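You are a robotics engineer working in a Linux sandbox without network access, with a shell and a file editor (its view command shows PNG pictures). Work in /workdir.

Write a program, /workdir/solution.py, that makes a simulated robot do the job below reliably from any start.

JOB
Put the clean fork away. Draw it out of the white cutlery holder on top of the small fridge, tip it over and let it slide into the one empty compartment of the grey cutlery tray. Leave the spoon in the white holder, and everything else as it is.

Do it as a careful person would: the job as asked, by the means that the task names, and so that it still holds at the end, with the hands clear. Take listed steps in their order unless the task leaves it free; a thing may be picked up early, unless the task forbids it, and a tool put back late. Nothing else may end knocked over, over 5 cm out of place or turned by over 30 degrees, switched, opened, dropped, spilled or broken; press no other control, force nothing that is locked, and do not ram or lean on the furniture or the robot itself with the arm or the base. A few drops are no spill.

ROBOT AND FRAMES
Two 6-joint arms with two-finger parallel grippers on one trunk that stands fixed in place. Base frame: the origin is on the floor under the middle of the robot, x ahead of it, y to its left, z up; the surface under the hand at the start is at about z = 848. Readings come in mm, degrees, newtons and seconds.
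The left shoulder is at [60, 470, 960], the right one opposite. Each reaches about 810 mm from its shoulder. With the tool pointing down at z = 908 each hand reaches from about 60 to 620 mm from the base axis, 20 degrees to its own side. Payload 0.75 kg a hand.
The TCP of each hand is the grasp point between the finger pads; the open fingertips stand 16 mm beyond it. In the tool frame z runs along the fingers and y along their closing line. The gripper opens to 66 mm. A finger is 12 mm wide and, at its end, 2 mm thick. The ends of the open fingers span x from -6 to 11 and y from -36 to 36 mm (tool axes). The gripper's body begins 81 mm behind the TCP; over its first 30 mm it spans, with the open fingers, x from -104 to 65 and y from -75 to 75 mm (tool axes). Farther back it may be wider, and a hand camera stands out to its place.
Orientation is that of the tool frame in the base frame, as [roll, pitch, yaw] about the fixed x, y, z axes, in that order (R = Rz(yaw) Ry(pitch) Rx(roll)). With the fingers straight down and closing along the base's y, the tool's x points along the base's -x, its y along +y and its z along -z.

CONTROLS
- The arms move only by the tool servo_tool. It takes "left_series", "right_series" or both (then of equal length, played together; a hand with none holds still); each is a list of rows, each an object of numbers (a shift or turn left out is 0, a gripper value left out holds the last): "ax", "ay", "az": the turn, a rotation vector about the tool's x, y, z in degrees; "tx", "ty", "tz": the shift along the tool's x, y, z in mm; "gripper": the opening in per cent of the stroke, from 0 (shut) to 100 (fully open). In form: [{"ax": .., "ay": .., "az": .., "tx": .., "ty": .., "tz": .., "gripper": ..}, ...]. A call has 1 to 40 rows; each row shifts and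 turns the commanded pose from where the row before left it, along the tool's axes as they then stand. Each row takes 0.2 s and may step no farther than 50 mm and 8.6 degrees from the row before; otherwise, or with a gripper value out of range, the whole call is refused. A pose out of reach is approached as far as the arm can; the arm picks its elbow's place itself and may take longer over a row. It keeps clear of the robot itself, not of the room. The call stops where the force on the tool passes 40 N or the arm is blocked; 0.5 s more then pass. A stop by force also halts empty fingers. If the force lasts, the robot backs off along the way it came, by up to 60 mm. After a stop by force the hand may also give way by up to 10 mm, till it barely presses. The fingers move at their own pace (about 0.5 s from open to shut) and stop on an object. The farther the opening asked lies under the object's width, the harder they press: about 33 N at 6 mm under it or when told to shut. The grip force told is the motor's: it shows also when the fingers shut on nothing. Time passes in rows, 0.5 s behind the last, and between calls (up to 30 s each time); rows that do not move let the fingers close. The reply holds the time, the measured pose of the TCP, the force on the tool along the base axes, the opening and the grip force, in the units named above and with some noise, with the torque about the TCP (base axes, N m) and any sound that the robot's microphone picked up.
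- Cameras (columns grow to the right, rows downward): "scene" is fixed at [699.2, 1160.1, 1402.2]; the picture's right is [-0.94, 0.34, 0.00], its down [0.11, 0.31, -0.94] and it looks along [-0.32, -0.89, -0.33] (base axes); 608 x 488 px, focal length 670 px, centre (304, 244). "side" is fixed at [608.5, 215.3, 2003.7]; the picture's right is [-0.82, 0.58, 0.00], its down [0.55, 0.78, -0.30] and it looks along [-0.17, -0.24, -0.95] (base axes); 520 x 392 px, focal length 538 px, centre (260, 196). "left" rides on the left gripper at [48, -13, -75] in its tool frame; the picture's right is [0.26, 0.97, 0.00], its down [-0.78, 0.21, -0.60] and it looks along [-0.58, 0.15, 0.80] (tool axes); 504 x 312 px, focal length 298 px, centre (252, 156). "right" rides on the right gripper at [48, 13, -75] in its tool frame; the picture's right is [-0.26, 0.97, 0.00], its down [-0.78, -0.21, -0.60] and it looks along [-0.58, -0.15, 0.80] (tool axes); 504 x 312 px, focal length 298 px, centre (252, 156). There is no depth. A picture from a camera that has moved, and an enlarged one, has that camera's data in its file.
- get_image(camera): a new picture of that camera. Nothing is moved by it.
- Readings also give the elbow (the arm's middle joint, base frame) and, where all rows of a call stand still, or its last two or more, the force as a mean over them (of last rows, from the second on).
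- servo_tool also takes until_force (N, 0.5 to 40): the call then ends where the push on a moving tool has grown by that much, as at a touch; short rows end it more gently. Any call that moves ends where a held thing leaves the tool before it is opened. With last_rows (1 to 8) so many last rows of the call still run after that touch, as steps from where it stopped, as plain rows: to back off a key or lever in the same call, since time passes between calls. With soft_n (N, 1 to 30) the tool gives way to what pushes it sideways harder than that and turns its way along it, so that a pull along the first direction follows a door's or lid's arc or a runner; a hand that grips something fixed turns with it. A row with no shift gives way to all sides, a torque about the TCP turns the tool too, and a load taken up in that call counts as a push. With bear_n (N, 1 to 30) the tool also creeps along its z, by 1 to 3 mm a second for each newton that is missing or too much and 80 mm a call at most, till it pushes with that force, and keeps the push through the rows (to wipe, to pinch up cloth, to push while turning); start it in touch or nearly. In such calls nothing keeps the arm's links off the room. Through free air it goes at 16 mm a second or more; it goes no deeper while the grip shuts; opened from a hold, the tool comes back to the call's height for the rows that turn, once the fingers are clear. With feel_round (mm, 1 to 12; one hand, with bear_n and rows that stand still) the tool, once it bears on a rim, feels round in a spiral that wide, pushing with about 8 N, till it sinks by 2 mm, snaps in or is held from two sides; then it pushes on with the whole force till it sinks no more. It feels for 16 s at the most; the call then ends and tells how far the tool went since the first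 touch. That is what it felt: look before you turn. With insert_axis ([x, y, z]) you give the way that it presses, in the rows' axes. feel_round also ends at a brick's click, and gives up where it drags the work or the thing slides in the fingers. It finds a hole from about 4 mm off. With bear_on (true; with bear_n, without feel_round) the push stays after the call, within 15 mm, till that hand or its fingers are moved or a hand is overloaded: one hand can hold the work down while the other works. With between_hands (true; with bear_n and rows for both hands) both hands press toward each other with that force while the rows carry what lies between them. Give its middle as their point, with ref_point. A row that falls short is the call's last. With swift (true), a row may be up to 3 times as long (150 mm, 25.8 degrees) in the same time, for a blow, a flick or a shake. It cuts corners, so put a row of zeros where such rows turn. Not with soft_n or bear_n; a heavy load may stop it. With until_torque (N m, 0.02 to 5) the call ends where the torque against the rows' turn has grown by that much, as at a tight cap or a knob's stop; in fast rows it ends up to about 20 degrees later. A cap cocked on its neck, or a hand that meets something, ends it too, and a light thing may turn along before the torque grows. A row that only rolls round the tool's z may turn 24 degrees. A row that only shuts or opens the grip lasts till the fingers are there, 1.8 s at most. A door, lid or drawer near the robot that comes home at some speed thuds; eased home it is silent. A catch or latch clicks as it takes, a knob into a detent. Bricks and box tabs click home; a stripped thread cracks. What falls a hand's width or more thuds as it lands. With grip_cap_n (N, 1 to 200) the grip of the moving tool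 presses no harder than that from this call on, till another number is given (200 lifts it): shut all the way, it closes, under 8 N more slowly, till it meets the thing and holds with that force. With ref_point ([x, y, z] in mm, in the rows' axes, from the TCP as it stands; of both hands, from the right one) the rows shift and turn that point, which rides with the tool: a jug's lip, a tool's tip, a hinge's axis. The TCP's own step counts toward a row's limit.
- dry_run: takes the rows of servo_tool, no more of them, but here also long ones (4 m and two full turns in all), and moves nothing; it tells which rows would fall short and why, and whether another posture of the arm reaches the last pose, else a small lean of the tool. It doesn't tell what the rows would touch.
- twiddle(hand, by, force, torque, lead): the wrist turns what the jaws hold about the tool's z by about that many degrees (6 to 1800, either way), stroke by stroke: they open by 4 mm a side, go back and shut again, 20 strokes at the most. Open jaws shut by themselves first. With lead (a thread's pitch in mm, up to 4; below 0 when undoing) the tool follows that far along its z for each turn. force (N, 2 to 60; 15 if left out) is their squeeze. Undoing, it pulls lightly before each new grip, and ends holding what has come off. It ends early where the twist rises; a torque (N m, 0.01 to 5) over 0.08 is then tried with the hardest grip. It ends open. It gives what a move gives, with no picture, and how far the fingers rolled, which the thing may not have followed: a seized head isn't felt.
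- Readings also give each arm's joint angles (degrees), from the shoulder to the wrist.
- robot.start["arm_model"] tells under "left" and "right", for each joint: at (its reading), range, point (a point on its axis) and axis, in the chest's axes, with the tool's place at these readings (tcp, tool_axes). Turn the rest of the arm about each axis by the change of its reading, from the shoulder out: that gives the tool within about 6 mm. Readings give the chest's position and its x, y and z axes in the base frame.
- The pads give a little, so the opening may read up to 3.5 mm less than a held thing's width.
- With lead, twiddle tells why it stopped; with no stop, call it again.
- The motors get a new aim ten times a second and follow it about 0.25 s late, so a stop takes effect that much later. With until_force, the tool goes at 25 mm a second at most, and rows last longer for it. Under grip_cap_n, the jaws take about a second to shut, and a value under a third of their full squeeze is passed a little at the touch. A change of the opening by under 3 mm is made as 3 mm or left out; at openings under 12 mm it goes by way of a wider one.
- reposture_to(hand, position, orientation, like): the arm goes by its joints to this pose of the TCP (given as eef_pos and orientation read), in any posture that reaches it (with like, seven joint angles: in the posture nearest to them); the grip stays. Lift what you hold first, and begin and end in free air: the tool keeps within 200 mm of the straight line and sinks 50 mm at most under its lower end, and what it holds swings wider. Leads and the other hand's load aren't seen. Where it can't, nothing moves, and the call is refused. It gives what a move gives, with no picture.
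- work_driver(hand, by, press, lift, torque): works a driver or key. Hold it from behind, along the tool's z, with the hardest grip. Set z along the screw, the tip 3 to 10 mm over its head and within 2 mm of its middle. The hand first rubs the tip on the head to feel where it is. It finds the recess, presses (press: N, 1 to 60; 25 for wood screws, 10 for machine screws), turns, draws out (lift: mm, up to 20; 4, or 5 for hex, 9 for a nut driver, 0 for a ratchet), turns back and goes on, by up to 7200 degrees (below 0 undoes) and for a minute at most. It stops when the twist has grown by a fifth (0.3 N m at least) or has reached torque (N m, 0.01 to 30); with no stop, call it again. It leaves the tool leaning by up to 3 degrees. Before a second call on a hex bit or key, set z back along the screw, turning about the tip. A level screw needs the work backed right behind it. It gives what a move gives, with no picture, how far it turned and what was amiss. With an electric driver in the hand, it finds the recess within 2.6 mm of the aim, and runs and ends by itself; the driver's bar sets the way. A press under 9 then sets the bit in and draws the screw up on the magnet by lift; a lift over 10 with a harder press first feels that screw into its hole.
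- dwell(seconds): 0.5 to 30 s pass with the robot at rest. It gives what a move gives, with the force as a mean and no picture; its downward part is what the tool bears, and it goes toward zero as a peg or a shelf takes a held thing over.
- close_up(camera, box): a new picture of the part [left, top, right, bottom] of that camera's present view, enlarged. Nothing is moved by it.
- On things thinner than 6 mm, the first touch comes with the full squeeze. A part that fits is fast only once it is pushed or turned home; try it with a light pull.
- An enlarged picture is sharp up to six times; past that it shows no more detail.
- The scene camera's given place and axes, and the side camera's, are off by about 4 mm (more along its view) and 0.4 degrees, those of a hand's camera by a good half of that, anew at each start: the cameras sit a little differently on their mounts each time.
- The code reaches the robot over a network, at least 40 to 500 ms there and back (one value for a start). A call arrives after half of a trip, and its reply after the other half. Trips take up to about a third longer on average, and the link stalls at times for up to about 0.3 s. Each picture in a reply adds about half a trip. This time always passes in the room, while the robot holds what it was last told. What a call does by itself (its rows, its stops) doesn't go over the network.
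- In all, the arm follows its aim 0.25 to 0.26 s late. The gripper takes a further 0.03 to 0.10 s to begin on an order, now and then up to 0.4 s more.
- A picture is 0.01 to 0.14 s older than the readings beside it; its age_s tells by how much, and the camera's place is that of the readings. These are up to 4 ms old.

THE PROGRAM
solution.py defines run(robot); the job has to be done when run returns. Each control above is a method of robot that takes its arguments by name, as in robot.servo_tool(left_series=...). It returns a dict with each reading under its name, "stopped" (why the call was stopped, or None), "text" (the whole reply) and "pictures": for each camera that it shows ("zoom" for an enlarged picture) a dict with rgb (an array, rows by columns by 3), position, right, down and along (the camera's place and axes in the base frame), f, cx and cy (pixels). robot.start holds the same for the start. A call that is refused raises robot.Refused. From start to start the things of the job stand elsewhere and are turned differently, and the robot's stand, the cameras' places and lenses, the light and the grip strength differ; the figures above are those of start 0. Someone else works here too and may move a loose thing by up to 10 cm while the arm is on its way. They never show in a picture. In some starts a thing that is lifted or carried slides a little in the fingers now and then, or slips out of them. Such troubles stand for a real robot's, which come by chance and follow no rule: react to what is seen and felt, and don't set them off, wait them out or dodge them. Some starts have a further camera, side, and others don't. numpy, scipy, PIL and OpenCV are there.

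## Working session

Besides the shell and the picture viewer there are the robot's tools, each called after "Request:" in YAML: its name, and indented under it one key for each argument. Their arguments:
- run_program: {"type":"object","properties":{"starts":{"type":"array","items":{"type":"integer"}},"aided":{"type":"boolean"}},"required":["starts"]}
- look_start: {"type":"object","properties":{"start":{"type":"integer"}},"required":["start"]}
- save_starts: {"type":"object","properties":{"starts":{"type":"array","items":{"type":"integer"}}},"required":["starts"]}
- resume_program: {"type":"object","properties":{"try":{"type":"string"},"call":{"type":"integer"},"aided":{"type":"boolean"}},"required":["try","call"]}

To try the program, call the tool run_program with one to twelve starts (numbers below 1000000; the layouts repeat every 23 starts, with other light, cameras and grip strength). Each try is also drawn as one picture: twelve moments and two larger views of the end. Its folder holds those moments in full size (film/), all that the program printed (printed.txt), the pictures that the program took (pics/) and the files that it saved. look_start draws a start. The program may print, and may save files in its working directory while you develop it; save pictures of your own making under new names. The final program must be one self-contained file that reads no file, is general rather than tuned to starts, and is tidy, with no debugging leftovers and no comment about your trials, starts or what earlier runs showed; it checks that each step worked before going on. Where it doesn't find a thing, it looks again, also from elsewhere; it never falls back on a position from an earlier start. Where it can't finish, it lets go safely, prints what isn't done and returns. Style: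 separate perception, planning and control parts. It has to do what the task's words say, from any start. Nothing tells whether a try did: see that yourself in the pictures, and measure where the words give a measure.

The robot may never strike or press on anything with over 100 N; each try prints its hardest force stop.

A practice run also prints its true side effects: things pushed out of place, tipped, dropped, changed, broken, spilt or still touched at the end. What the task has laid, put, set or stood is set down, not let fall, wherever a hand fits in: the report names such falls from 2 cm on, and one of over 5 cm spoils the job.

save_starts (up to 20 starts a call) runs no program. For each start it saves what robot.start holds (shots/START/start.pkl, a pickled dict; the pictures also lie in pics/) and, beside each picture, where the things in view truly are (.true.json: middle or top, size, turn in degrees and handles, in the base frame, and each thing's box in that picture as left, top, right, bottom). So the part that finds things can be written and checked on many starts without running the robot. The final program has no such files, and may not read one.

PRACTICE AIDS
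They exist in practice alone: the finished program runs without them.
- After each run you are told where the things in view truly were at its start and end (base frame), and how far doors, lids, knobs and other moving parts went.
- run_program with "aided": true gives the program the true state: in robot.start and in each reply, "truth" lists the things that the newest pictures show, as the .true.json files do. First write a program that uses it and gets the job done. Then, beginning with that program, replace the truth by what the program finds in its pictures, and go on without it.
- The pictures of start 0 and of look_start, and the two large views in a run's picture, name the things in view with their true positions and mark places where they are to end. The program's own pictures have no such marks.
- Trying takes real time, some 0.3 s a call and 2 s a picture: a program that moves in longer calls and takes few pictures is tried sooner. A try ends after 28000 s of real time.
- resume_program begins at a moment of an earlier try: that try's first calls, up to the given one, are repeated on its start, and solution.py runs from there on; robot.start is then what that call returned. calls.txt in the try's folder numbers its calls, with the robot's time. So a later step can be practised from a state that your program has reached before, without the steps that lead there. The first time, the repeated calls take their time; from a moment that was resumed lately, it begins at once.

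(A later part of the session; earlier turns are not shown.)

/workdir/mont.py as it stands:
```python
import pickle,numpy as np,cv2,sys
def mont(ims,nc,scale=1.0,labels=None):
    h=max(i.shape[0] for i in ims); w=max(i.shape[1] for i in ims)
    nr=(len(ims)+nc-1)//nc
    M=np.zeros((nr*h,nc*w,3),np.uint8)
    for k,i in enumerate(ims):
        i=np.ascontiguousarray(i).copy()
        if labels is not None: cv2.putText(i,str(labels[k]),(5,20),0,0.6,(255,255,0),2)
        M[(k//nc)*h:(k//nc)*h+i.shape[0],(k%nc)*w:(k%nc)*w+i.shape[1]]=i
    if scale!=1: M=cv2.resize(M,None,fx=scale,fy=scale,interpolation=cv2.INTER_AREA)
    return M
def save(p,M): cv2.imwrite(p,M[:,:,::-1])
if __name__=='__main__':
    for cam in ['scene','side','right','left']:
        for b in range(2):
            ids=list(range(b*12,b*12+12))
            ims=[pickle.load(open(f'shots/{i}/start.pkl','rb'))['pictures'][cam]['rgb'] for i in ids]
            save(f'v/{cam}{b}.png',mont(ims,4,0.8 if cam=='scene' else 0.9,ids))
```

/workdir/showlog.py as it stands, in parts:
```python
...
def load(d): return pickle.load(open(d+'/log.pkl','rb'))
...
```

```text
T57 mid: [('fork', [449, -177, 974], 9, 90), ('espoon', [524, 52, 951], -174, 64), ('y tray', [515, -220, 870], 90, 0), ('holder', [531, 66, 917], 94, 0)] L 44.5 0.0 R 1.5 32.5
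T59 low: [('fork', [535, -175, 924], 9, 90), ('espoon', [524, 52, 951], -174, 64), ('y tray', [515, -220, 870], 90, 0), ('holder', [531, 66, 917], 94, 0)] L 44.5 0.1 R 1.5 32.4
T63 down: [('fork', [534, -178, 868], 9, 91), ('espoon', [524, 52, 951], -174, 64), ('y tray', [515, -220, 870], 90, 0), ('holder', [531, 66, 917], 94, 0)] L 44.5 0.1 R 1.5 31.7
T64 open: [('fork', [534, -185, 861], 4, 178), ('espoon', [524, 52, 951], -174, 64), ('y tray', [515, -220, 870], 90, 0), ('holder', [531, 66, 917], 94, 0)] L 44.5 0.1 R 27.5 0.0
T68 end: [('fork', [534, -185, 861], 4, 178), ('espoon', [524, 52, 951], -174, 64), ('y tray', [514, -220, 870], 90, 0), ('holder', [531, 66, 917], 94, 0)] L 44.5 0.2 R 65.5 0.1

start 3: the program ran to its end; ended at 93 s after 66 calls; force stops 0; side effects: none; picture: runs/009_start3/film.png
truly, at the start (base frame, mm): fork middle [606.0, 174.0, 941.0], turned 152.0 degrees; cutlery tray top [643.0, -90.0, 854.0], turned 90.0 degrees; tablespoon middle [602.0, 137.0, 948.0], turned 172.0 degrees; bottle opener middle [468.0, -218.0, 866.0], turned 94.0 degrees; teaspoon middle [584.0, 31.0, 861.0], turned 180.0 degrees; spoon middle [630.0, -165.0, 863.0], turned 179.0 degrees; cutlery tray middle [610.0, -138.0, 870.0], turned 90.0 degrees; spoon middle [660.0, -208.0, 863.0], turned -179.0 degrees; spoon middle [644.0, -246.0, 885.0], turned 89.0 degrees
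truly, at the end (base frame, mm): fork middle [631.0, -88.0, 861.0], turned 10.0 degrees; cutlery tray top [643.0, -90.0, 854.0], turned 90.0 degrees; tablespoon middle [602.0, 137.0, 948.0], turned 172.0 degrees; cutlery tray middle [610.0, -138.0, 870.0], turned 90.0 degrees; spoon middle [630.0, -165.0, 863.0], turned 179.0 degrees; bottle opener middle [468.0, -218.0, 866.0], turned 94.0 degrees; teaspoon middle [584.0, 31.0, 861.0], turned 180.0 degrees; spoon middle [660.0, -208.0, 863.0], turned -179.0 degrees; spoon middle [644.0, -246.0, 885.0], turned 89.0 degrees; teaspoon middle [700.0, -20.0, 861.0], turned -180.0 degrees; teaspoon middle [702.0, 10.0, 861.0], turned -180.0 degrees; cutlery holder middle [610.0, 147.0, 914.0], turned 90.0 degrees
truly, parts that move: light switch rocker turns from -7 (shut) to 7 (open) degrees: 7 at the start, 7 to 7 on the way, 7 at the end
 177, 1117], 146, 71), ('espoon', [602, 137, 948], 172, 63), ('holder', [610, 147, 914], 90, 5), ('y tray', [610, -138, 870], 90, 0)] L 2.7 33.2 R 65.9 0.1
T36 carry: [('fork', [495, -30, 1137], 105, 84), ('espoon', [602, 137, 948], 172, 63), ('holder', [610, 147, 914], 90, 5), ('y tray', [610, -138, 870], 90, 0)] L 2.7 33.0 R 65.9 0.1
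T43 Ra: [('fork', [495, -31, 1139], 106, 83), ('espoon', [602, 137, 948], 172, 63), ('y tray', [610, -138, 870], 90, 0), ('holder', [610, 147, 914], 90, 5)] L 2.7 32.7 R 65.9 0.0
T47 Rb: [('fork', [496, -31, 1139], 106, 83), ('espoon', [602, 137, 948], 172, 63), ('y tray', [610, -138, 870], 90, 0), ('holder', [610, 147, 914], 90, 5)] L 2.7 32.8 R 65.9 0.1
T50 Rpre: [('fork', [496, -31, 1138], 106, 84), ('espoon', [602, 137, 948], 172, 63), ('y tray', [610, -138, 870], 90, 0), ('holder', [610, 147, 914], 90, 5)] L 2.7 33.2 R 65.9 0.0
T54 Rin: [('fork', [496, -31, 1138], 106, 84), ('espoon', [602, 137, 948], 172, 63), ('y tray', [610, -138, 870], 90, 0), ('holder', [610, 147, 914], 90, 5)] L 2.7 33.1 R 65.9 0.0
T56 Rshut: [('fork', [504, -29, 1139], 114, 79), ('espoon', [602, 137, 948], 172, 63), ('y tray', [610, -138, 870], 90, 0), ('holder', [610, 147, 914], 90, 5)] L 2.9 33.0 R 1.5 32.7
T60 Lback: [('fork', [507, -31, 1138], 113, 79), ('espoon', [602, 137, 948], 172, 63), ('y tray', [610, -138, 870], 90, 0), ('holder', [610, 147, 914], 90, 5)] L 44.7 0.0 R 1.5 33.4
T70 high: [('fork', [472, -102, 1053], 14, 108), ('espoon', [602, 137, 948], 172, 63), ('y tray', [610, -138, 870], 90, 0), ('holder', [610, 147, 914], 90, 5)] L 44.7 0.0 R 1.5 33.1
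T73 mid: [('fork', [546, -86, 978], 14, 109), ('espoon', [602, 137, 948], 172, 63), ('y tray', [610, -138, 870], 90, 0), ('holder', [610, 147, 914], 90, 5)] L 44.7 0.1 R 1.5 32.6
T79 low: [('fork', [630, -83, 925], 14, 109), ('espoon', [602, 137, 948], 172, 63), ('y tray', [610, -138, 870], 90, 0), ('holder', [610, 147, 914], 90, 5)] L 44.7 0.0 R 1.5 32.8
T86 down: [('fork', [631, -85, 872], 13, 109), ('espoon', [602, 137, 948], 172, 63), ('y tray', [610, -138, 870], 90, 0), ('holder', [610, 147, 914], 90, 5)] L 44.7 0.1 R 1.5 32.9
T89 open: [('fork', [631, -88, 861], 10, 178), ('espoon', [602, 137, 948], 172, 63), ('y tray', [610, -138, 870], 90, 0), ('holder', [610, 147, 914], 90, 5)] L 44.7 0.1 R 28.3 0.0
T93 end: [('fork', [631, -88, 861], 10, 178), ('espoon', [602, 137, 948], 172, 63), ('y tray', [610, -138, 870], 90, 0), ('holder', [610, 147, 914], 90, 5)] L 44.7 0.1 R 65.9 0.1

start 4: the program ran to its end; ended at 73 s after 57 calls; force stops 0; side effects: none; picture: runs/009_start4/film.png
truly, at the start (base frame, mm): fork middle [532.0, 86.0, 947.0], turned 160.0 degrees; cutlery tray top [571.0, -172.0, 854.0], turned 90.0 degrees; tablespoon middle [530.0, 45.0, 951.0], turned -175.0 degrees; teaspoon middle [512.0, -51.0, 861.0], turned 180.0 degrees; bottle opener middle [396.0, -300.0, 866.0], turned 94.0 degrees; cutlery tray middle [538.0, -220.0, 870.0], turned 90.0 degrees; spoon middle [558.0, -247.0, 863.0], turned 179.0 degrees; cutlery holder middle [538.0, 60.0, 917.0], turned 90.0 degrees; spoon middle [588.0, -290.0, 863.0], turned -179.0 degrees; teaspoon middle [628.0, -102.0, 861.0], turned -180.0 degrees; teaspoon middle [630.0, -72.0, 861.0], turned -180.0 degrees; spoon middle [572.0, -328.0, 885.0], turned 89.0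 degrees
truly, at the end (base frame, mm): fork middle [557.0, -176.0, 861.0], turned 6.0 degrees; cutlery tray top [571.0, -172.0, 854.0], turned 90.0 degrees; tablespoon middle [530.0, 45.0, 951.0], turned -175.0 degrees; cutlery tray middle [538.0, -220.0, 870.0], turned 90.0 degrees; spoon middle [558.0, -247.0, 863.0], turned 179.0 degrees; bottle opener middle [396.0, -300.0, 866.0], turned 94.0 degrees; teaspoon middle [512.0, -51.0, 861.0], turned -180.0 degrees; spoon middle [588.0, -290.0, 863.0], turned -179.0 degrees; spoon middle [571.0, -328.0, 885.0], turned 89.0 degrees; teaspoon middle [628.0, -102.0, 861.0], turned -180.0 degrees; teaspoon middle [630.0, -72.0, 861.0], turned -180.0 degrees; cutlery holder middle [539.0, 61.0, 917.0], turned 89.0 degrees
t2: [('fork', [520, 86, 1131], 161, 66), ('espoon', [530, 45, 951], -175, 64), ('holder', [539, 61, 917], 89, 0), ('y tray', [538, -220, 870], 90, 0)] L 2.8 33.1 R 66.1 0.1
T27 carry: [('fork', [496, -29, 1140], 118, 79), ('espoon', [530, 45, 951], -175, 64), ('holder', [539, 61, 917], 89, 0), ('y tray', [538, -220, 870], 90, 0)] L 2.8 32.5 R 66.1 0.1
T34 Ra: [('fork', [497, -30, 1141], 118, 78), ('espoon', [530, 45, 951], -175, 64), ('y tray', [538, -220, 870], 90, 0), ('holder', [539, 61, 917], 89, 0)] L 2.8 33.3 R 66.1 0.1
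T37 Rb: [('fork', [497, -30, 1141], 118, 78), ('espoon', [530, 45, 951], -175, 64), ('y tray', [538, -220, 870], 90, 0), ('holder', [539, 61, 917], 89, 0)] L 2.8 32.7 R 66.1 0.1
T39 Rpre: [('fork', [497, -30, 1141], 118, 78), ('espoon', [530, 45, 951], -175, 64), ('holder', [539, 61, 917], 89, 0), ('y tray', [538, -220, 870], 90, 0)] L 2.8 33.3 R 66.1 0.0
T42 Rin: [('fork', [497, -30, 1141], 118, 78), ('espoon', [530, 45, 951], -175, 64), ('holder', [539, 61, 917], 89, 0), ('y tray', [538, -220, 870], 90, 0)] L 2.8 33.1 R 66.1 0.1
T44 Rshut: [('fork', [502, -26, 1141], 119, 78), ('espoon', [530, 45, 951], -175, 64), ('holder', [539, 61, 917], 89, 0), ('y tray', [538, -220, 870], 90, 0)] L 2.8 32.9 R 1.8 32.7
T47 Lback: [('fork', [507, -28, 1142], 111, 81), ('espoon', [530, 45, 951], -175, 64), ('holder', [539, 61, 917], 89, 0), ('y tray', [538, -220, 870], 90, 0)] L 44.8 0.1 R 1.4 32.9
T57 high: [('fork', [398, -184, 1058], 10, 92), ('espoon', [530, 45, 951], -175, 64), ('y tray', [538, -220, 870], 90, 0), ('holder', [539, 61, 917], 89, 0)] L 44.8 0.0 R 1.4 33.3
T59 mid: [('fork', [473, -169, 975], 9, 93), ('espoon', [530, 45, 951], -175, 64), ('y tray', [538, -220, 870], 90, 0), ('holder', [539, 61, 917], 89, 0)] L 44.8 0.0 R 1.4 33.4
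T61 low: [('fork', [559, -168, 924], 9, 93), ('espoon', [530, 45, 951], -175, 64), ('y tray', [538, -220, 870], 90, 0), ('holder', [539, 61, 917], 89, 0)] L 44.8 0.1 R 1.4 32.7
T67 down: [('fork', [557, -170, 867], 9, 92), ('espoon', [530, 45, 951], -175, 64), ('y tray', [538, -220, 870], 90, 0), ('holder', [539, 61, 917], 89, 0)] L 44.8 0.0 R 1.4 33.0
T69 open: [('fork', [557, -176, 861], 6, 178), ('espoon', [530, 45, 951], -175, 64), ('y tray', [538, -220, 870], 90, 0), ('holder', [539, 61, 917], 89, 0)] L 44.8 0.1 R 28.3 0.1
T73 end: [('fork', [557, -176, 861], 6, 178), ('espoon', [530, 45, 951], -175, 64), ('y tray', [538, -220, 870], 90, 0), ('holder', [539, 61, 917], 89, 0)] L 44.8 0.1 R 66.1 0.1

start 5: the program ran to its end; ended at 49 s after 40 calls; force stops 0; side effects: table spoon was pushed out of place; cutlery holder was pushed out of place; table fork is still touched; cutlery holder was dropped, not set down; cutlery holder was to be left alone; picture: runs/009_start5/film.png
truly, at the start (base frame, mm): fork middle [639.0, 86.0, 947.0], turned 160.0 degrees; cutlery tray top [678.0, -172.0, 854.0], turned 90.0 degrees; tablespoon middle [637.0, 45.0, 951.0], turned -175.0 degrees; bottle opener middle [503.0, -300.0, 866.0], turned 94.0 degrees; teaspoon middle [619.0, -51.0, 861.0], turned -180.0 degrees; cutlery holder middle [645.0, 60.0, 917.0], turned 90.0 degrees; spoon middle [665.0, -247.0, 863.0], turned 179.0 degrees; cutlery tray middle [645.0, -220.0, 870.0], turned 90.0 degrees
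truly, at the end (base frame, mm): fork middle [486.0, -18.0, 1146.0], turned 121.0 degrees; cutlery tray top [678.0, -172.0, 854.0], turned 90.0 degrees; tablespoon middle [466.0, -95.0, 988.0], turned 146.0 degrees; cutlery holder middle [480.0, -66.0, 951.0], turned 71.0 degrees; teaspoon middle [619.0, -51.0, 861.0], turned -180.0 degrees; teaspoon middle [737.0, -72.0, 861.0], turned -180.0 degrees; teaspoon middle [735.0, -102.0, 861.0], turned -180.0 degrees; cutlery tray middle [645.0, -220.0, 870.0], turned 90.0 degrees; spoon middle [665.0, -247.0, 863.0], turned 179.0 degrees; bottle opener middle [503.0, -300.0, 866.0], turned 94.0 degrees; spoon middle [695.0, -290.0, 863.0], turned -179.0 degrees; spoon middle [679.0, -328.0, 885.0], turned 89.0 degrees
639, 86, 947], 160, 66), ('espoon', [637, 45, 951], -175, 64), ('holder', [645, 60, 917], 90, 0), ('y tray', [645, -220, 870], 90, 0)] L 66.0 0.0 R 66.0 0.1
T4 survey: [('fork', [639, 86, 947], 160, 66), ('espoon', [637, 45, 951], -175, 64), ('holder', [645, 60, 917], 90, 0), ('y tray', [645, -220, 870], 90, 0)] L 66.0 0.1 R 66.0 0.1
T10 L110: [('fork', [639, 86, 947], 160, 66), ('espoon', [637, 45, 951], -175, 64), ('holder', [645, 60, 917], 90, 0), ('y tray', [645, -220, 870], 90, 0)] L 66.0 0.1 R 66.0 0.1
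T12 L45: [('fork', [639, 86, 947], 160, 66), ('espoon', [637, 45, 951], -175, 64), ('holder', [645, 60, 917], 90, 0), ('y tray', [645, -220, 870], 90, 0)] L 66.0 0.1 R 66.0 0.1
T18 L0: [('fork', [639, 86, 947], 160, 66), ('espoon', [637, 45, 951], -175, 64), ('holder', [645, 60, 917], 90, 0), ('y tray', [645, -220, 870], 90, 0)] L 66.0 0.0 R 66.0 0.0
T24 shut: [('fork', [639, 88, 947], 167, 65), ('espoon', [643, 49, 951], -165, 63), ('holder', [649, 64, 917], 99, 0), ('y tray', [645, -220, 870], 90, 0)] L 4.5 26.1 R 66.0 0.1
T25 lift1: [('fork', [630, 92, 990], 169, 67), ('espoon', [633, 53, 992], -160, 66), ('holder', [637, 70, 959], 99, 3), ('y tray', [645, -220, 870], 90, 0)] L 4.2 26.0 R 66.0 0.0
T28 lift2: [('fork', [626, 92, 1130], 167, 66), ('espoon', [635, 55, 1136], -165, 65), ('holder', [637, 69, 1101], 108, 5), ('y tray', [645, -220, 870], 90, 0)] L 4.0 26.4 R 66.0 0.0
T32 carry: [('fork', [492, -27, 1140], 121, 79), ('espoon', [492, -62, 1151], 142, 78), ('holder', [491, -57, 1115], 94, 19), ('y tray', [645, -220, 870], 90, 0)] L 4.0 25.3 R 66.0 0.1
T39 Ra: [('fork', [488, -18, 1142], 127, 82), ('espoon', [468, -94, 990], 118, 85), ('holder', [479, -65, 951], 70, 1), ('y tray', [645, -220, 870], 90, 0)] L 2.8 26.0 R 66.0 0.0
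T42 Rb: [('fork', [488, -18, 1143], 127, 82), ('espoon', [466, -96, 988], 148, 89), ('holder', [480, -66, 951], 71, 0), ('y tray', [645, -220, 870], 90, 0)] L 2.5 26.2 R 66.0 0.0
T44 Rpre: [('fork', [488, -18, 1144], 127, 82), ('espoon', [466, -95, 988], 146, 88), ('holder', [480, -66, 951], 71, 0), ('y tray', [645, -220, 870], 90, 0)] L 2.5 26.1 R 66.0 0.1
T46 Rin: [('fork', [488, -18, 1146], 127, 81), ('espoon', [466, -95, 988], 146, 88), ('holder', [480, -66, 951], 71, 0), ('y tray', [645, -220, 870], 90, 0)] L 2.5 25.6 R 66.0 0.0
T48 Rshut: [('fork', [486, -18, 1146], 121, 83), ('espoon', [466, -95, 988], 146, 88), ('holder', [480, -66, 951], 71, 0), ('y tray', [645, -220, 870], 90, 0)] L 2.5 26.1 R 0.0 20.9
MISSED

start 6: the program ran to its end; ended at 69 s after 57 calls; force stops 0; side effects: none; picture: runs/009_start6/film.png
truly, at the start (base frame, mm): fork middle [512.0, 86.0, 947.0], turned 160.0 degrees; cutlery tray top [551.0, -172.0, 854.0], turned 90.0 degrees; tablespoon middle [510.0, 45.0, 951.0], turned -175.0 degrees; teaspoon middle [492.0, -51.0, 861.0], turned 180.0 degrees; bottle opener middle [376.0, -300.0, 866.0], turned 94.0 degrees; cutlery tray middle [518.0, -220.0, 870.0], turned 90.0 degrees; cutlery holder middle [518.0, 60.0, 917.0], turned 90.0 degrees; spoon middle [538.0, -247.0, 863.0], turned 179.0 degrees; teaspoon middle [608.0, -102.0, 861.0], turned -180.0 degrees; teaspoon middle [610.0, -72.0, 861.0], turned -180.0 degrees; spoon middle [568.0, -290.0, 863.0], turned -179.0 degrees; spoon middle [552.0, -328.0, 885.0], turned 89.0 degrees
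truly, at the end (base frame, mm): fork middle [535.0, -184.0, 861.0], turned -1.0 degrees; cutlery tray top [551.0, -174.0, 854.0], turned 90.0 degrees; tablespoon middle [505.0, 46.0, 951.0], turned -174.0 degrees; cutlery tray middle [518.0, -222.0, 870.0], turned 90.0 degrees; spoon middle [538.0, -248.0, 863.0], turned 179.0 degrees; bottle opener middle [376.0, -301.0, 866.0], turned 94.0 degrees; teaspoon middle [491.0, -53.0, 861.0], turned -180.0 degrees; spoon middle [568.0, -291.0, 863.0], turned -179.0 degrees; spoon middle [551.0, -329.0, 885.0], turned 89.0 degrees; teaspoon middle [607.0, -103.0, 861.0], turned -180.0 degrees; teaspoon middle [609.0, -73.0, 861.0], turned -180.0 degrees; cutlery holder middle [513.0, 61.0, 917.0], turned 90.0 degrees
t2: [('fork', [487, 84, 1124], 150, 73), ('espoon', [505, 46, 951], -174, 64), ('holder', [513, 61, 917], 90, 0), ('y tray', [518, -220, 870], 90, 0)] L 2.2 33.0 R 65.9 0.1
T25 carry: [('fork', [484, -30, 1135], 100, 87), ('espoon', [505, 46, 951], -174, 64), ('holder', [513, 61, 917], 90, 0), ('y tray', [518, -220, 870], 90, 0)] L 2.2 32.7 R 65.9 0.1
T32 Ra: [('fork', [482, -31, 1137], 100, 87), ('espoon', [505, 46, 951], -174, 64), ('y tray', [518, -220, 870], 90, 0), ('holder', [513, 61, 917], 90, 0)] L 2.2 32.5 R 65.9 0.1
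T35 Rb: [('fork', [482, -31, 1137], 100, 87), ('espoon', [505, 46, 951], -174, 64), ('y tray', [518, -220, 870], 90, 0), ('holder', [513, 61, 917], 90, 0)] L 2.2 32.7 R 65.9 0.1
T37 Rpre: [('fork', [482, -31, 1137], 100, 87), ('espoon', [505, 46, 951], -174, 64), ('holder', [513, 61, 917], 90, 0), ('y tray', [518, -220, 870], 90, 0)] L 2.2 33.1 R 65.9 0.0
T40 Rin: [('fork', [482, -31, 1137], 99, 88), ('espoon', [505, 46, 951], -174, 64), ('holder', [513, 61, 917], 90, 0), ('y tray', [518, -220, 870], 90, 0)] L 2.2 32.4 R 65.9 0.0
T41 Rshut: [('fork', [487, -30, 1138], 106, 84), ('espoon', [505, 46, 951], -174, 64), ('holder', [513, 61, 917], 90, 0), ('y tray', [518, -220, 870], 90, 0)] L 2.2 33.1 R 1.4 33.2
T44 Lback: [('fork', [488, -31, 1138], 105, 84), ('espoon', [505, 46, 951], -174, 64), ('holder', [513, 61, 917], 90, 0), ('y tray', [518, -220, 870], 90, 0)] L 45.4 0.1 R 1.4 33.0
T54 high: [('fork', [376, -187, 1053], 7, 94), ('espoon', [505, 46, 951], -174, 64), ('y tray', [518, -220, 870], 90, 0), ('holder', [513, 61, 917], 90, 0)] L 45.4 0.1 R 1.4 33.2
T56 mid: [('fork', [451, -173, 972], 7, 94), ('espoon', [505, 46, 951], -174, 64), ('y tray', [518, -220, 870], 90, 0), ('holder', [513, 61, 917], 90, 0)] L 45.4 0.1 R 1.4 33.0
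T58 low: [('fork', [537, -174, 922], 7, 94), ('espoon', [505, 46, 951], -174, 64), ('y tray', [518, -220, 870], 90, 0), ('holder', [513, 61, 917], 90, 0)] L 45.4 0.1 R 1.4 33.3
T64 down: [('fork', [534, -174, 865], 7, 92), ('espoon', [505, 46, 951], -174, 64), ('y tray', [518, -220, 870], 90, 0), ('holder', [513, 61, 917], 90, 0)] L 45.4 0.0 R 1.4 33.2
T65 open: [('fork', [535, -183, 861], -1, 178), ('espoon', [505, 46, 951], -174, 64), ('y tray', [518, -221, 870], 90, 0), ('holder', [513, 61, 917], 90, 0)] L 45.4 0.1 R 27.0 0.0
T69 end: [('fork', [535, -184, 861], -1, 178), ('espoon', [505, 46, 951], -174, 64), ('y tray', [518, -222, 870], 90, 0), ('holder', [513, 61, 917], 90, 0)] L 45.4 0.1 R 65.9 0.1

start 7: the program ran to its end; ended at 39 s after 34 calls; force stops 0; side effects: table fork is still touched; picture: runs/009_start7/film.png
truly, at the start (base frame, mm): fork middle [606.0, 174.0, 941.0], turned 153.0 degrees; cutlery tray top [643.0, -91.0, 854.0], turned 90.0 degrees; tablespoon middle [603.0, 136.0, 948.0], turned 173.0 degrees; bottle opener middle [468.0, -219.0, 866.0], turned 94.0 degrees; cutlery holder middle [610.0, 146.0, 914.0], turned 90.0 degrees; teaspoon middle [584.0, 30.0, 861.0], turned -180.0 degrees; spoon middle [630.0, -166.0, 863.0], turned 179.0 degrees; cutlery tray middle [610.0, -139.0, 870.0], turned 90.0 degrees; spoon middle [660.0, -209.0, 863.0], turned -179.0 degrees; spoon middle [644.0, -247.0, 885.0], turned 89.0 degrees
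truly, at the end (base frame, mm): fork middle [495.0, -26.0, 1144.0], turned 105.0 degrees; cutlery tray top [643.0, -91.0, 854.0], turned 90.0 degrees; tablespoon middle [603.0, 136.0, 948.0], turned 172.0 degrees; teaspoon middle [584.0, 30.0, 861.0], turned -180.0 degrees; cutlery tray middle [610.0, -139.0, 870.0], turned 90.0 degrees; spoon middle [630.0, -166.0, 863.0], turned 179.0 degrees; cutlery holder middle [611.0, 146.0, 914.0], turned 90.0 degrees; teaspoon middle [700.0, -21.0, 861.0], turned -180.0 degrees; teaspoon middle [702.0, 9.0, 861.0], turned -180.0 degrees; bottle opener middle [468.0, -219.0, 866.0], turned 94.0 degrees; spoon middle [644.0, -247.0, 885.0], turned 89.0 degrees; spoon middle [660.0, -209.0, 863.0], turned -179.0 degrees
941], 153, 64), ('espoon', [603, 136, 948], 173, 63), ('holder', [610, 146, 914], 90, 5), ('y tray', [610, -139, 870], 90, 0)] L 66.0 0.1 R 66.0 0.1
T4 survey: [('fork', [606, 174, 941], 153, 64), ('espoon', [603, 136, 948], 173, 63), ('holder', [610, 146, 914], 90, 5), ('y tray', [610, -139, 870], 90, 0)] L 66.0 0.2 R 66.0 0.0
T10 L110: [('fork', [606, 174, 941], 153, 64), ('espoon', [603, 136, 948], 173, 63), ('holder', [610, 146, 914], 90, 5), ('y tray', [610, -139, 870], 90, 0)] L 66.0 0.0 R 66.0 0.0
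T11 L45: [('fork', [606, 174, 941], 153, 64), ('espoon', [603, 136, 948], 173, 63), ('holder', [610, 146, 914], 90, 5), ('y tray', [610, -139, 870], 90, 0)] L 66.0 0.1 R 66.0 0.2
T14 L0: [('fork', [606, 174, 941], 153, 64), ('espoon', [603, 136, 948], 173, 63), ('holder', [610, 146, 914], 90, 5), ('y tray', [610, -139, 870], 90, 0)] L 66.0 0.1 R 66.0 0.0
T16 shut: [('fork', [611, 174, 942], 147, 70), ('espoon', [603, 136, 948], 173, 63), ('holder', [610, 146, 914], 90, 5), ('y tray', [610, -139, 870], 90, 0)] L 2.9 25.4 R 66.0 0.1
T18 lift1: [('fork', [595, 177, 991], 143, 72), ('espoon', [602, 136, 948], 173, 63), ('holder', [610, 146, 914], 90, 5), ('y tray', [610, -139, 870], 90, 0)] L 2.9 25.2 R 66.0 0.0
T20 lift2: [('fork', [591, 180, 1131], 143, 72), ('espoon', [603, 136, 948], 172, 63), ('holder', [611, 146, 914], 90, 5), ('y tray', [610, -139, 870], 90, 0)] L 2.9 24.0 R 66.0 0.1
T23 carry: [('fork', [492, -26, 1143], 106, 84), ('espoon', [603, 136, 948], 172, 63), ('holder', [611, 146, 914], 90, 5), ('y tray', [610, -139, 870], 90, 0)] L 2.9 25.1 R 66.0 0.1
T30 Ra: [('fork', [493, -27, 1144], 106, 84), ('espoon', [603, 136, 948], 172, 63), ('y tray', [610, -139, 870], 90, 0), ('holder', [611, 146, 914], 90, 5)] L 2.9 25.3 R 66.0 0.1
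T33 Rb: [('fork', [493, -27, 1144], 106, 84), ('espoon', [603, 136, 948], 172, 63), ('y tray', [610, -139, 870], 90, 0), ('holder', [611, 146, 914], 90, 5)] L 2.9 24.8 R 66.0 0.0
T35 Rpre: [('fork', [493, -27, 1144], 106, 84), ('espoon', [603, 136, 948], 172, 63), ('y tray', [610, -139, 870], 90, 0), ('holder', [611, 146, 914], 90, 5)] L 2.9 24.3 R 66.0 0.0
T37 Rin: [('fork', [493, -27, 1144], 106, 84), ('espoon', [603, 136, 948], 172, 63), ('y tray', [610, -139, 870], 90, 0), ('holder', [611, 146, 914], 90, 5)] L 2.9 24.9 R 66.0 0.1
T39 Rshut: [('fork', [495, -26, 1144], 105, 83), ('espoon', [603, 136, 948], 172, 63), ('y tray', [610, -139, 870], 90, 0), ('holder', [611, 146, 914], 90, 5)] L 2.9 24.9 R 0.0 21.4
MISSED

start 8: the program ran to its end; ended at 94 s after 60 calls; force stops 0; side effects: none; picture: runs/009_start8/film.png
truly, at the start (base frame, mm): fork middle [639.0, 136.0, 947.0], turned 160.0 degrees; cutlery tray top [678.0, -122.0, 854.0], turned 90.0 degrees; tablespoon middle [637.0, 95.0, 951.0], turned -175.0 degrees; bottle opener middle [503.0, -250.0, 866.0], turned 94.0 degrees; teaspoon middle [619.0, -1.0, 861.0], turned -180.0 degrees; spoon middle [665.0, -197.0, 863.0], turned 179.0 degrees; cutlery tray middle [645.0, -170.0, 870.0], turned 90.0 degrees
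truly, at the end (base frame, mm): fork middle [669.0, -125.0, 861.0], turned 2.0 degrees; cutlery tray top [676.0, -124.0, 854.0], turned 90.0 degrees; tablespoon middle [636.0, 96.0, 951.0], turned -176.0 degrees; cutlery tray middle [643.0, -171.0, 870.0], turned 90.0 degrees; spoon middle [663.0, -198.0, 863.0], turned 179.0 degrees; bottle opener middle [502.0, -252.0, 866.0], turned 94.0 degrees; teaspoon middle [617.0, -3.0, 861.0], turned -180.0 degrees; spoon middle [694.0, -241.0, 863.0], turned -179.0 degrees; spoon middle [678.0, -280.0, 885.0], turned 89.0 degrees; teaspoon middle [733.0, -53.0, 861.0], turned -180.0 degrees; teaspoon middle [735.0, -23.0, 861.0], turned -180.0 degrees; cutlery holder middle [644.0, 111.0, 917.0], turned 89.0 degrees
truly, parts that move: light switch rocker turns from -7 (shut) to 7 (open) degrees: 7 at the start, 7 to 7 on the way, 7 at the end
, 137, 1116], 153, 73), ('espoon', [636, 96, 951], -176, 64), ('holder', [644, 111, 917], 89, 0), ('y tray', [645, -170, 870], 90, 0)] L 2.8 27.2 R 66.0 0.1
T37 carry: [('fork', [488, -24, 1140], 106, 85), ('espoon', [636, 96, 951], -176, 64), ('holder', [644, 111, 917], 89, 0), ('y tray', [645, -170, 870], 90, 0)] L 2.8 26.5 R 66.0 0.1
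T45 Ra: [('fork', [488, -23, 1144], 106, 85), ('espoon', [636, 96, 951], -176, 64), ('y tray', [645, -170, 870], 90, 0), ('holder', [644, 111, 917], 89, 0)] L 2.8 27.3 R 66.0 0.1
T49 Rb: [('fork', [488, -23, 1145], 106, 85), ('espoon', [636, 96, 951], -176, 64), ('y tray', [645, -170, 870], 90, 0), ('holder', [644, 111, 917], 89, 0)] L 2.8 27.0 R 66.0 0.0
T52 Rpre: [('fork', [488, -23, 1146], 106, 85), ('espoon', [636, 96, 951], -176, 64), ('y tray', [645, -170, 870], 90, 0), ('holder', [644, 111, 917], 89, 0)] L 2.8 26.9 R 66.0 0.0
T55 Rin: [('fork', [487, -22, 1147], 106, 84), ('espoon', [636, 96, 951], -176, 64), ('holder', [644, 111, 917], 89, 0), ('y tray', [645, -170, 870], 90, 0)] L 2.8 26.7 R 66.0 0.1
T58 Rshut: [('fork', [492, -20, 1148], 110, 82), ('espoon', [636, 96, 951], -176, 64), ('holder', [644, 111, 917], 89, 0), ('y tray', [645, -170, 870], 90, 0)] L 2.8 27.6 R 0.4 26.9
T62 Lback: [('fork', [493, -20, 1147], 108, 83), ('espoon', [636, 96, 951], -176, 64), ('holder', [644, 111, 917], 89, 0), ('y tray', [645, -170, 870], 90, 0)] L 45.2 0.1 R 0.8 27.1
T72 high: [('fork', [513, -142, 1060], 7, 113), ('espoon', [636, 96, 951], -176, 64), ('y tray', [645, -170, 870], 90, 0), ('holder', [644, 111, 917], 89, 0)] L 45.2 0.0 R 0.8 26.5
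T76 mid: [('fork', [586, -122, 985], 7, 113), ('espoon', [636, 96, 951], -176, 64), ('y tray', [645, -170, 870], 90, 0), ('holder', [644, 111, 917], 89, 0)] L 45.2 0.1 R 0.8 27.4
T80 low: [('fork', [670, -122, 934], 8, 112), ('espoon', [636, 96, 951], -176, 64), ('y tray', [645, -170, 870], 90, 0), ('holder', [644, 111, 917], 89, 0)] L 45.2 0.1 R 0.8 26.4
T86 down: [('fork', [671, -123, 877], 7, 113), ('espoon', [636, 96, 951], -176, 64), ('y tray', [645, -170, 870], 90, 0), ('holder', [644, 111, 917], 89, 0)] L 45.2 0.0 R 0.8 27.2
T89 open: [('fork', [670, -124, 861], 2, 125), ('espoon', [636, 96, 951], -176, 64), ('y tray', [645, -171, 870], 90, 0), ('holder', [644, 111, 917], 89, 0)] L 45.2 0.0 R 27.2 0.0
T93 end: [('fork', [669, -125, 861], 2, 125), ('espoon', [636, 96, 951], -176, 64), ('y tray', [643, -171, 870], 90, 0), ('holder', [644, 111, 917], 89, 0)] L 45.2 0.1 R 65.6 0.1

start 9: the program ran to its end; ended at 40 s after 35 calls; force stops 0; side effects: table fork is still touched; picture: runs/009_start9/film.png
truly, at the start (base frame, mm): fork middle [574.0, 86.0, 947.0], turned 160.0 degrees; cutlery tray top [613.0, -172.0, 854.0], turned 90.0 degrees; tablespoon middle [572.0, 45.0, 951.0], turned -175.0 degrees; teaspoon middle [554.0, -51.0, 861.0], turned 180.0 degrees; bottle opener middle [438.0, -300.0, 866.0], turned 94.0 degrees; cutlery holder middle [580.0, 60.0, 917.0], turned 90.0 degrees; cutlery tray middle [580.0, -220.0, 870.0], turned 90.0 degrees; spoon middle [600.0, -247.0, 863.0], turned 179.0 degrees; teaspoon middle [670.0, -102.0, 861.0], turned -180.0 degrees; spoon middle [630.0, -290.0, 863.0], turned -179.0 degrees; teaspoon middle [672.0, -72.0, 861.0], turned -180.0 degrees; spoon middle [614.0, -328.0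, 885.0], turned 89.0 degrees
truly, at the end (base frame, mm): fork middle [489.0, -28.0, 1139.0], turned 105.0 degrees; cutlery tray top [613.0, -172.0, 854.0], turned 90.0 degrees; tablespoon middle [571.0, 46.0, 951.0], turned -176.0 degrees; cutlery holder middle [579.0, 61.0, 917.0], turned 89.0 degrees; teaspoon middle [554.0, -51.0, 861.0], turned 180.0 degrees; teaspoon middle [672.0, -72.0, 861.0], turned -180.0 degrees; teaspoon middle [670.0, -102.0, 861.0], turned -180.0 degrees; cutlery tray middle [580.0, -220.0, 870.0], turned 90.0 degrees; spoon middle [600.0, -247.0, 863.0], turned 179.0 degrees; spoon middle [614.0, -328.0, 885.0], turned 89.0 degrees; spoon middle [630.0, -290.0, 863.0], turned -179.0 degrees; bottle opener middle [438.0, -300.0, 866.0], turned 94.0 degrees
truly, parts that move: light switch rocker turns from -7 (shut) to 7 (open) degrees: 7 at the start, 7 to 7 on the way, 7 at the end
 [('fork', [574, 86, 947], 160, 66), ('espoon', [572, 45, 951], -175, 64), ('holder', [580, 60, 917], 90, 0), ('y tray', [580, -220, 870], 90, 0)] L 65.9 0.1 R 65.9 0.0
T6 survey: [('fork', [574, 86, 947], 160, 66), ('espoon', [572, 45, 951], -175, 64), ('holder', [580, 60, 917], 90, 0), ('y tray', [580, -220, 870], 90, 0)] L 65.9 0.1 R 65.9 0.1
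T12 L110: [('fork', [574, 86, 947], 160, 66), ('espoon', [572, 45, 951], -175, 64), ('holder', [580, 60, 917], 90, 0), ('y tray', [580, -220, 870], 90, 0)] L 65.9 0.1 R 65.9 0.0
T14 L45: [('fork', [574, 86, 947], 160, 66), ('espoon', [572, 45, 951], -175, 64), ('holder', [580, 60, 917], 90, 0), ('y tray', [580, -220, 870], 90, 0)] L 65.9 0.1 R 65.9 0.0
T16 L0: [('fork', [574, 86, 947], 160, 66), ('espoon', [572, 45, 951], -175, 64), ('holder', [580, 60, 917], 90, 0), ('y tray', [580, -220, 870], 90, 0)] L 65.9 0.2 R 65.9 0.0
T17 shut: [('fork', [580, 86, 948], 157, 68), ('espoon', [572, 45, 951], -176, 64), ('holder', [580, 60, 917], 89, 0), ('y tray', [580, -220, 870], 90, 0)] L 2.9 32.8 R 65.9 0.1
T19 lift1: [('fork', [563, 91, 984], 157, 72), ('espoon', [571, 46, 951], -176, 64), ('holder', [579, 61, 917], 89, 0), ('y tray', [580, -220, 870], 90, 0)] L 2.9 32.6 R 65.9 0.1
T22 lift2: [('fork', [556, 85, 1122], 154, 71), ('espoon', [571, 46, 951], -176, 64), ('holder', [579, 61, 917], 89, 0), ('y tray', [580, -220, 870], 90, 0)] L 2.9 33.5 R 65.9 0.0
T25 carry: [('fork', [489, -27, 1138], 106, 84), ('espoon', [571, 46, 951], -176, 64), ('holder', [579, 61, 917], 89, 0), ('y tray', [580, -220, 870], 90, 0)] L 2.9 33.4 R 65.9 0.1
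T32 Ra: [('fork', [489, -28, 1139], 106, 84), ('espoon', [571, 46, 951], -176, 64), ('y tray', [580, -220, 870], 90, 0), ('holder', [579, 61, 917], 89, 0)] L 2.9 33.4 R 65.9 0.0
T34 Rb: [('fork', [490, -28, 1139], 106, 84), ('espoon', [571, 46, 951], -176, 64), ('y tray', [580, -220, 870], 90, 0), ('holder', [579, 61, 917], 89, 0)] L 2.9 33.1 R 65.9 0.1
T36 Rpre: [('fork', [490, -28, 1139], 106, 84), ('espoon', [571, 46, 951], -176, 64), ('holder', [579, 61, 917], 89, 0), ('y tray', [580, -220, 870], 90, 0)] L 2.9 33.9 R 65.9 0.1
T38 Rin: [('fork', [490, -28, 1139], 106, 84), ('espoon', [571, 46, 951], -176, 64), ('holder', [579, 61, 917], 89, 0), ('y tray', [580, -220, 870], 90, 0)] L 2.9 33.0 R 65.9 0.0
T40 Rshut: [('fork', [489, -28, 1139], 105, 85), ('espoon', [571, 46, 951], -176, 64), ('holder', [579, 61, 917], 89, 0), ('y tray', [580, -220, 870], 90, 0)] L 2.9 33.1 R 0.0 23.9
MISSED

start 10: the program ran to its end; ended at 46 s after 39 calls; force stops 0; side effects: table fork is still touched; picture: runs/009_start10/film.png
truly, at the start (base frame, mm): fork middle [604.0, 43.0, 947.0], turned 160.0 degrees; cutlery tray top [643.0, -215.0, 854.0], turned 90.0 degrees; tablespoon middle [602.0, 2.0, 951.0], turned -175.0 degrees; bottle opener middle [468.0, -343.0, 866.0], turned 94.0 degrees; teaspoon middle [584.0, -94.0, 861.0], turned 180.0 degrees; cutlery holder middle [610.0, 17.0, 917.0], turned 90.0 degrees; spoon middle [630.0, -290.0, 863.0], turned 179.0 degrees; cutlery tray middle [610.0, -263.0, 870.0], turned 90.0 degrees; spoon middle [660.0, -333.0, 863.0], turned -179.0 degrees; spoon middle [644.0, -371.0, 885.0], turned 89.0 degrees; teaspoon middle [700.0, -145.0, 861.0], turned -180.0 degrees
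truly, at the end (base frame, mm): fork middle [479.0, -25.0, 1138.0], turned 101.0 degrees; cutlery tray top [643.0, -215.0, 854.0], turned 90.0 degrees; tablespoon middle [599.0, 2.0, 951.0], turned -175.0 degrees; cutlery holder middle [607.0, 17.0, 917.0], turned 89.0 degrees; teaspoon middle [584.0, -94.0, 861.0], turned 180.0 degrees; teaspoon middle [702.0, -115.0, 861.0], turned -180.0 degrees; teaspoon middle [700.0, -145.0, 861.0], turned -180.0 degrees; cutlery tray middle [610.0, -263.0, 870.0], turned 90.0 degrees; spoon middle [630.0, -290.0, 863.0], turned 179.0 degrees; bottle opener middle [468.0, -343.0, 866.0], turned 94.0 degrees; spoon middle [660.0, -333.0, 863.0], turned -179.0 degrees; spoon middle [644.0, -371.0, 885.0], turned 89.0 degrees
T0 start: [('fork', [604, 43, 947], 160, 66), ('espoon', [602, 2, 951], -175, 64), ('holder', [610, 17, 917], 90, 0), ('y tray', [610, -263, 870], 90, 0)] L 65.9 0.1 R 65.9 0.0
T4 survey: [('fork', [604, 43, 947], 160, 66), ('espoon', [602, 2, 951], -175, 64), ('holder', [610, 17, 917], 90, 0), ('y tray', [610, -263, 870], 90, 0)] L 65.9 0.1 R 65.9 0.1
T10 L110: [('fork', [604, 43, 947], 160, 66), ('espoon', [602, 2, 951], -175, 64), ('holder', [610, 17, 917], 90, 0), ('y tray', [610, -263, 870], 90, 0)] L 65.9 0.0 R 65.9 0.1
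T16 L45: [('fork', [604, 43, 947], 160, 66), ('espoon', [602, 2, 951], -175, 64), ('holder', [610, 17, 917], 90, 0), ('y tray', [610, -263, 870], 90, 0)] L 65.9 0.0 R 65.9 0.0
T19 L0: [('fork', [604, 43, 947], 160, 66), ('espoon', [602, 2, 951], -175, 64), ('holder', [610, 17, 917], 90, 0), ('y tray', [610, -263, 870], 90, 0)] L 65.9 0.0 R 65.9 0.1
T21 shut: [('fork', [603, 42, 947], 159, 66), ('espoon', [600, 1, 951], -175, 64), ('holder', [608, 17, 917], 89, 0), ('y tray', [610, -263, 870], 90, 0)] L 2.0 33.5 R 65.9 0.1
T23 lift1: [('fork', [587, 47, 987], 152, 74), ('espoon', [599, 2, 951], -175, 64), ('holder', [607, 17, 917], 89, 0), ('y tray', [610, -263, 870], 90, 0)] L 2.0 33.0 R 65.9 0.1
T26 lift2: [('fork', [583, 45, 1126], 148, 72), ('espoon', [599, 2, 951], -175, 64), ('holder', [607, 17, 917], 89, 0), ('y tray', [610, -263, 870], 90, 0)] L 1.6 33.2 R 65.9 0.1
T29 carry: [('fork', [484, -26, 1132], 102, 84), ('espoon', [599, 2, 951], -175, 64), ('holder', [607, 17, 917], 89, 0), ('y tray', [610, -263, 870], 90, 0)] L 1.6 32.7 R 65.9 0.1
T36 Ra: [('fork', [483, -25, 1135], 102, 84), ('espoon', [599, 2, 951], -175, 64), ('holder', [607, 17, 917], 89, 0), ('y tray', [610, -263, 870], 90, 0)] L 2.0 33.3 R 65.9 0.0
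T39 Rb: [('fork', [482, -25, 1136], 102, 84), ('espoon', [599, 2, 951], -175, 64), ('holder', [607, 17, 917], 89, 0), ('y tray', [610, -263, 870], 90, 0)] L 2.0 33.0 R 65.9 0.0
T41 Rpre: [('fork', [482, -25, 1137], 102, 84), ('espoon', [599, 2, 951], -175, 64), ('holder', [607, 17, 917], 89, 0), ('y tray', [610, -263, 870], 90, 0)] L 2.0 32.8 R 65.9 0.1
T44 Rin: [('fork', [482, -25, 1137], 102, 84), ('espoon', [599, 2, 951], -175, 64), ('holder', [607, 17, 917], 89, 0), ('y tray', [610, -263, 870], 90, 0)] L 2.0 33.1 R 65.9 0.0
T46 Rshut: [('fork', [479, -25, 1138], 101, 87), ('espoon', [599, 2, 951], -175, 64), ('holder', [607, 17, 917], 89, 0), ('y tray', [610, -263, 870], 90, 0)] L 2.0 33.3 R 0.0 23.7
MISSED

start 11: the program ran to its end; ended at 67 s after 58 calls; force stops 0; side effects: none; picture: runs/009_start11/film.png
truly, at the start (base frame, mm): fork middle [601.0, 36.0, 947.0], turned 160.0 degrees; cutlery tray top [640.0, -222.0, 854.0], turned 90.0 degrees; tablespoon middle [599.0, -5.0, 951.0], turned -175.0 degrees; bottle opener middle [465.0, -350.0, 866.0], turned 94.0 degrees; teaspoon middle [581.0, -101.0, 861.0], turned 180.0 degrees; cutlery holder middle [607.0, 10.0, 917.0], turned 90.0 degrees; spoon middle [627.0, -297.0, 863.0], turned 179.0 degrees; cutlery tray middle [607.0, -270.0, 870.0], turned 90.0 degrees; spoon middle [657.0, -340.0, 863.0], turned -179.0 degrees; spoon middle [641.0, -378.0, 885.0], turned 89.0 degrees; teaspoon middle [697.0, -152.0, 861.0], turned -180.0 degrees; teaspoon middle [699.0, -122.0, 861.0], turned -180.0 degrees
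truly, at the end (base frame, mm): fork middle [626.0, -228.0, 861.0], turned 6.0 degrees; cutlery tray top [640.0, -222.0, 854.0], turned 90.0 degrees; tablespoon middle [601.0, -5.0, 951.0], turned -177.0 degrees; spoon middle [627.0, -297.0, 863.0], turned 179.0 degrees; cutlery tray middle [607.0, -270.0, 870.0], turned 90.0 degrees; bottle opener middle [465.0, -350.0, 866.0], turned 94.0 degrees; teaspoon middle [581.0, -101.0, 861.0], turned -180.0 degrees; spoon middle [657.0, -340.0, 863.0], turned -179.0 degrees; spoon middle [640.0, -378.0, 885.0], turned 89.0 degrees; teaspoon middle [697.0, -152.0, 861.0], turned -180.0 degrees; teaspoon middle [699.0, -122.0, 861.0], turned -180.0 degrees; cutlery holder middle [610.0, 10.0, 917.0], turned 88.0 degrees
 [('fork', [594, 41, 1124], 154, 69), ('espoon', [601, -5, 951], -177, 64), ('holder', [610, 10, 917], 88, 0), ('y tray', [607, -270, 870], 90, 0)] L 2.7 33.4 R 65.9 0.0
T25 carry: [('fork', [497, -24, 1138], 112, 81), ('espoon', [601, -5, 951], -177, 64), ('holder', [610, 10, 917], 88, 0), ('y tray', [607, -270, 870], 90, 0)] L 2.7 33.1 R 65.9 0.0
T32 Ra: [('fork', [495, -24, 1144], 112, 81), ('espoon', [601, -5, 951], -177, 64), ('holder', [610, 10, 917], 88, 0), ('y tray', [607, -270, 870], 90, 0)] L 2.7 33.5 R 65.9 0.1
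T34 Rb: [('fork', [495, -24, 1144], 112, 81), ('espoon', [601, -5, 951], -177, 64), ('holder', [610, 10, 917], 88, 0), ('y tray', [607, -270, 870], 90, 0)] L 2.7 32.6 R 65.9 0.1
T36 Rpre: [('fork', [494, -24, 1145], 112, 81), ('espoon', [601, -5, 951], -177, 64), ('holder', [610, 10, 917], 88, 0), ('y tray', [607, -270, 870], 90, 0)] L 2.7 33.0 R 65.9 0.1
T38 Rin: [('fork', [494, -24, 1145], 112, 81), ('espoon', [601, -5, 951], -177, 64), ('holder', [610, 10, 917], 88, 0), ('y tray', [607, -270, 870], 90, 0)] L 2.7 32.8 R 65.9 0.0
T40 Rshut: [('fork', [499, -22, 1146], 116, 78), ('espoon', [601, -5, 951], -177, 64), ('holder', [610, 10, 917], 88, 0), ('y tray', [607, -270, 870], 90, 0)] L 2.9 32.5 R 1.3 32.6
T44 Lback: [('fork', [500, -22, 1146], 116, 79), ('espoon', [601, -5, 951], -177, 64), ('holder', [610, 10, 917], 88, 0), ('y tray', [607, -270, 870], 90, 0)] L 44.8 0.0 R 1.1 32.9
T53 high: [('fork', [470, -239, 1061], 10, 90), ('espoon', [601, -5, 951], -177, 64), ('y tray', [607, -270, 870], 90, 0), ('holder', [610, 10, 917], 88, 0)] L 44.8 0.0 R 1.3 32.8
T55 mid: [('fork', [543, -222, 980], 10, 90), ('espoon', [601, -5, 951], -177, 64), ('y tray', [607, -270, 870], 90, 0), ('holder', [610, 10, 917], 88, 0)] L 44.8 0.0 R 1.3 32.9
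T58 low: [('fork', [627, -220, 928], 11, 90), ('espoon', [601, -5, 951], -177, 64), ('y tray', [607, -270, 870], 90, 0), ('holder', [610, 10, 917], 88, 0)] L 44.8 0.1 R 1.3 33.2
T61 down: [('fork', [626, -221, 871], 10, 90), ('espoon', [601, -5, 951], -177, 64), ('y tray', [607, -270, 870], 90, 0), ('holder', [610, 10, 917], 88, 0)] L 44.8 0.1 R 1.3 33.1
T63 open: [('fork', [626, -228, 861], 6, 178), ('espoon', [601, -5, 951], -177, 64), ('y tray', [607, -270, 870], 90, 0), ('holder', [610, 10, 917], 88, 0)] L 44.8 0.1 R 28.3 0.1
T67 end: [('fork', [626, -228, 861], 6, 178), ('espoon', [601, -5, 951], -177, 64), ('y tray', [607, -270, 870], 90, 0), ('holder', [610, 10, 917], 88, 0)] L 44.8 0.0 R 65.9 0.1
```

```bash
cd /workdir; cat > ds.py <<'E'
import pickle,glob,numpy as np,sys
from mont import *
def runs(pat): return sorted(glob.glob(f'runs/{pat}'),key=lambda d:(d[:8],int(d.split('start')[1])))
def pics(pat,tag,cam):
    for d in runs(pat):
        try: L=pickle.load(open(d+'/log.pkl','rb'))
        except FileNotFoundError: continue
        for k,(t,r) in enumerate(L):
            if t in tag.split(',') and cam in r.get('pictures',{}): yield d,k,r,L
if __name__=='__main__':
    ims=[];lab=[]
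    for spec in sys.argv[2:]:
        tag,cam=spec.split(':')
        for d,k,r,L in pics(sys.argv[1],tag,cam): ims.append(r['pictures'][cam]['rgb']); lab.append(d.split('start')[1]+' '+L[k][0])
    save('v/a.png',mont(ims,4,1,lab))
E
python3 ds.py '009*' L110:left L0:left; head -8 runs/009_start2/printed.txt | cut -c1-200
```

```text
T0 start: [('fork', [509, 86, 947], 160, 66), ('espoon', [507, 45, 951], -175, 64), ('y tray', [515, -220, 870], 90, 0), ('holder', [515, 60, 917], 90, 0)] L 66.0 0.0 R 66.0 0.0
T6 survey: [('fork', [509, 86, 947], 160, 66), ('espoon', [507, 45, 951], -175, 64), ('holder', [515, 60, 917], 90, 0), ('y tray', [515, -220, 870], 90, 0)] L 66.0 0.1 R 66.0 0.0
T12 L110: [('fork', [509, 86, 947], 160, 66), ('espoon', [507, 45, 951], -175, 64), ('holder', [515, 60, 917], 90, 0), ('y tray', [515, -220, 870], 90, 0)] L 66.0 0.1 R 66.0 0.0
T15 L45: [('fork', [509, 86, 947], 160, 66), ('espoon', [507, 45, 951], -175, 64), ('holder', [515, 60, 917], 90, 0), ('y tray', [515, -220, 870], 90, 0)] L 66.0 0.0 R 66.0 0.2
T17 L0: [('fork', [509, 86, 947], 160, 66), ('espoon', [507, 45, 951], -175, 64), ('holder', [515, 60, 917], 90, 0), ('y tray', [515, -220, 870], 90, 0)] L 66.0 0.1 R 66.0 0.1
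T18 shut: [('fork', [524, 85, 950], 159, 64), ('espoon', [521, 50, 952], -180, 60), ('holder', [531, 63, 919], 88, 4), ('y tray', [515, -220, 870], 90, 0)] L 2.8 32.1 R 66.0 0.0
T20 lift1: [('fork', [510, 92, 991], 162, 65), ('espoon', [524, 52, 951], -174, 64), ('holder', [531, 66, 917], 94, 0), ('y tray', [515, -220, 870], 90, 0)] L 2.8 31.8 R 66.0 0.1
T23 lift2: [('fork', [503, 88, 1128], 161, 64), ('espoon', [524, 52, 951], -174, 64), ('holder', [531, 66, 917], 94, 0), ('y tray', [515, -220, 870], 90, 0)] L 2.8 31.5 R 66.0 0.1
```

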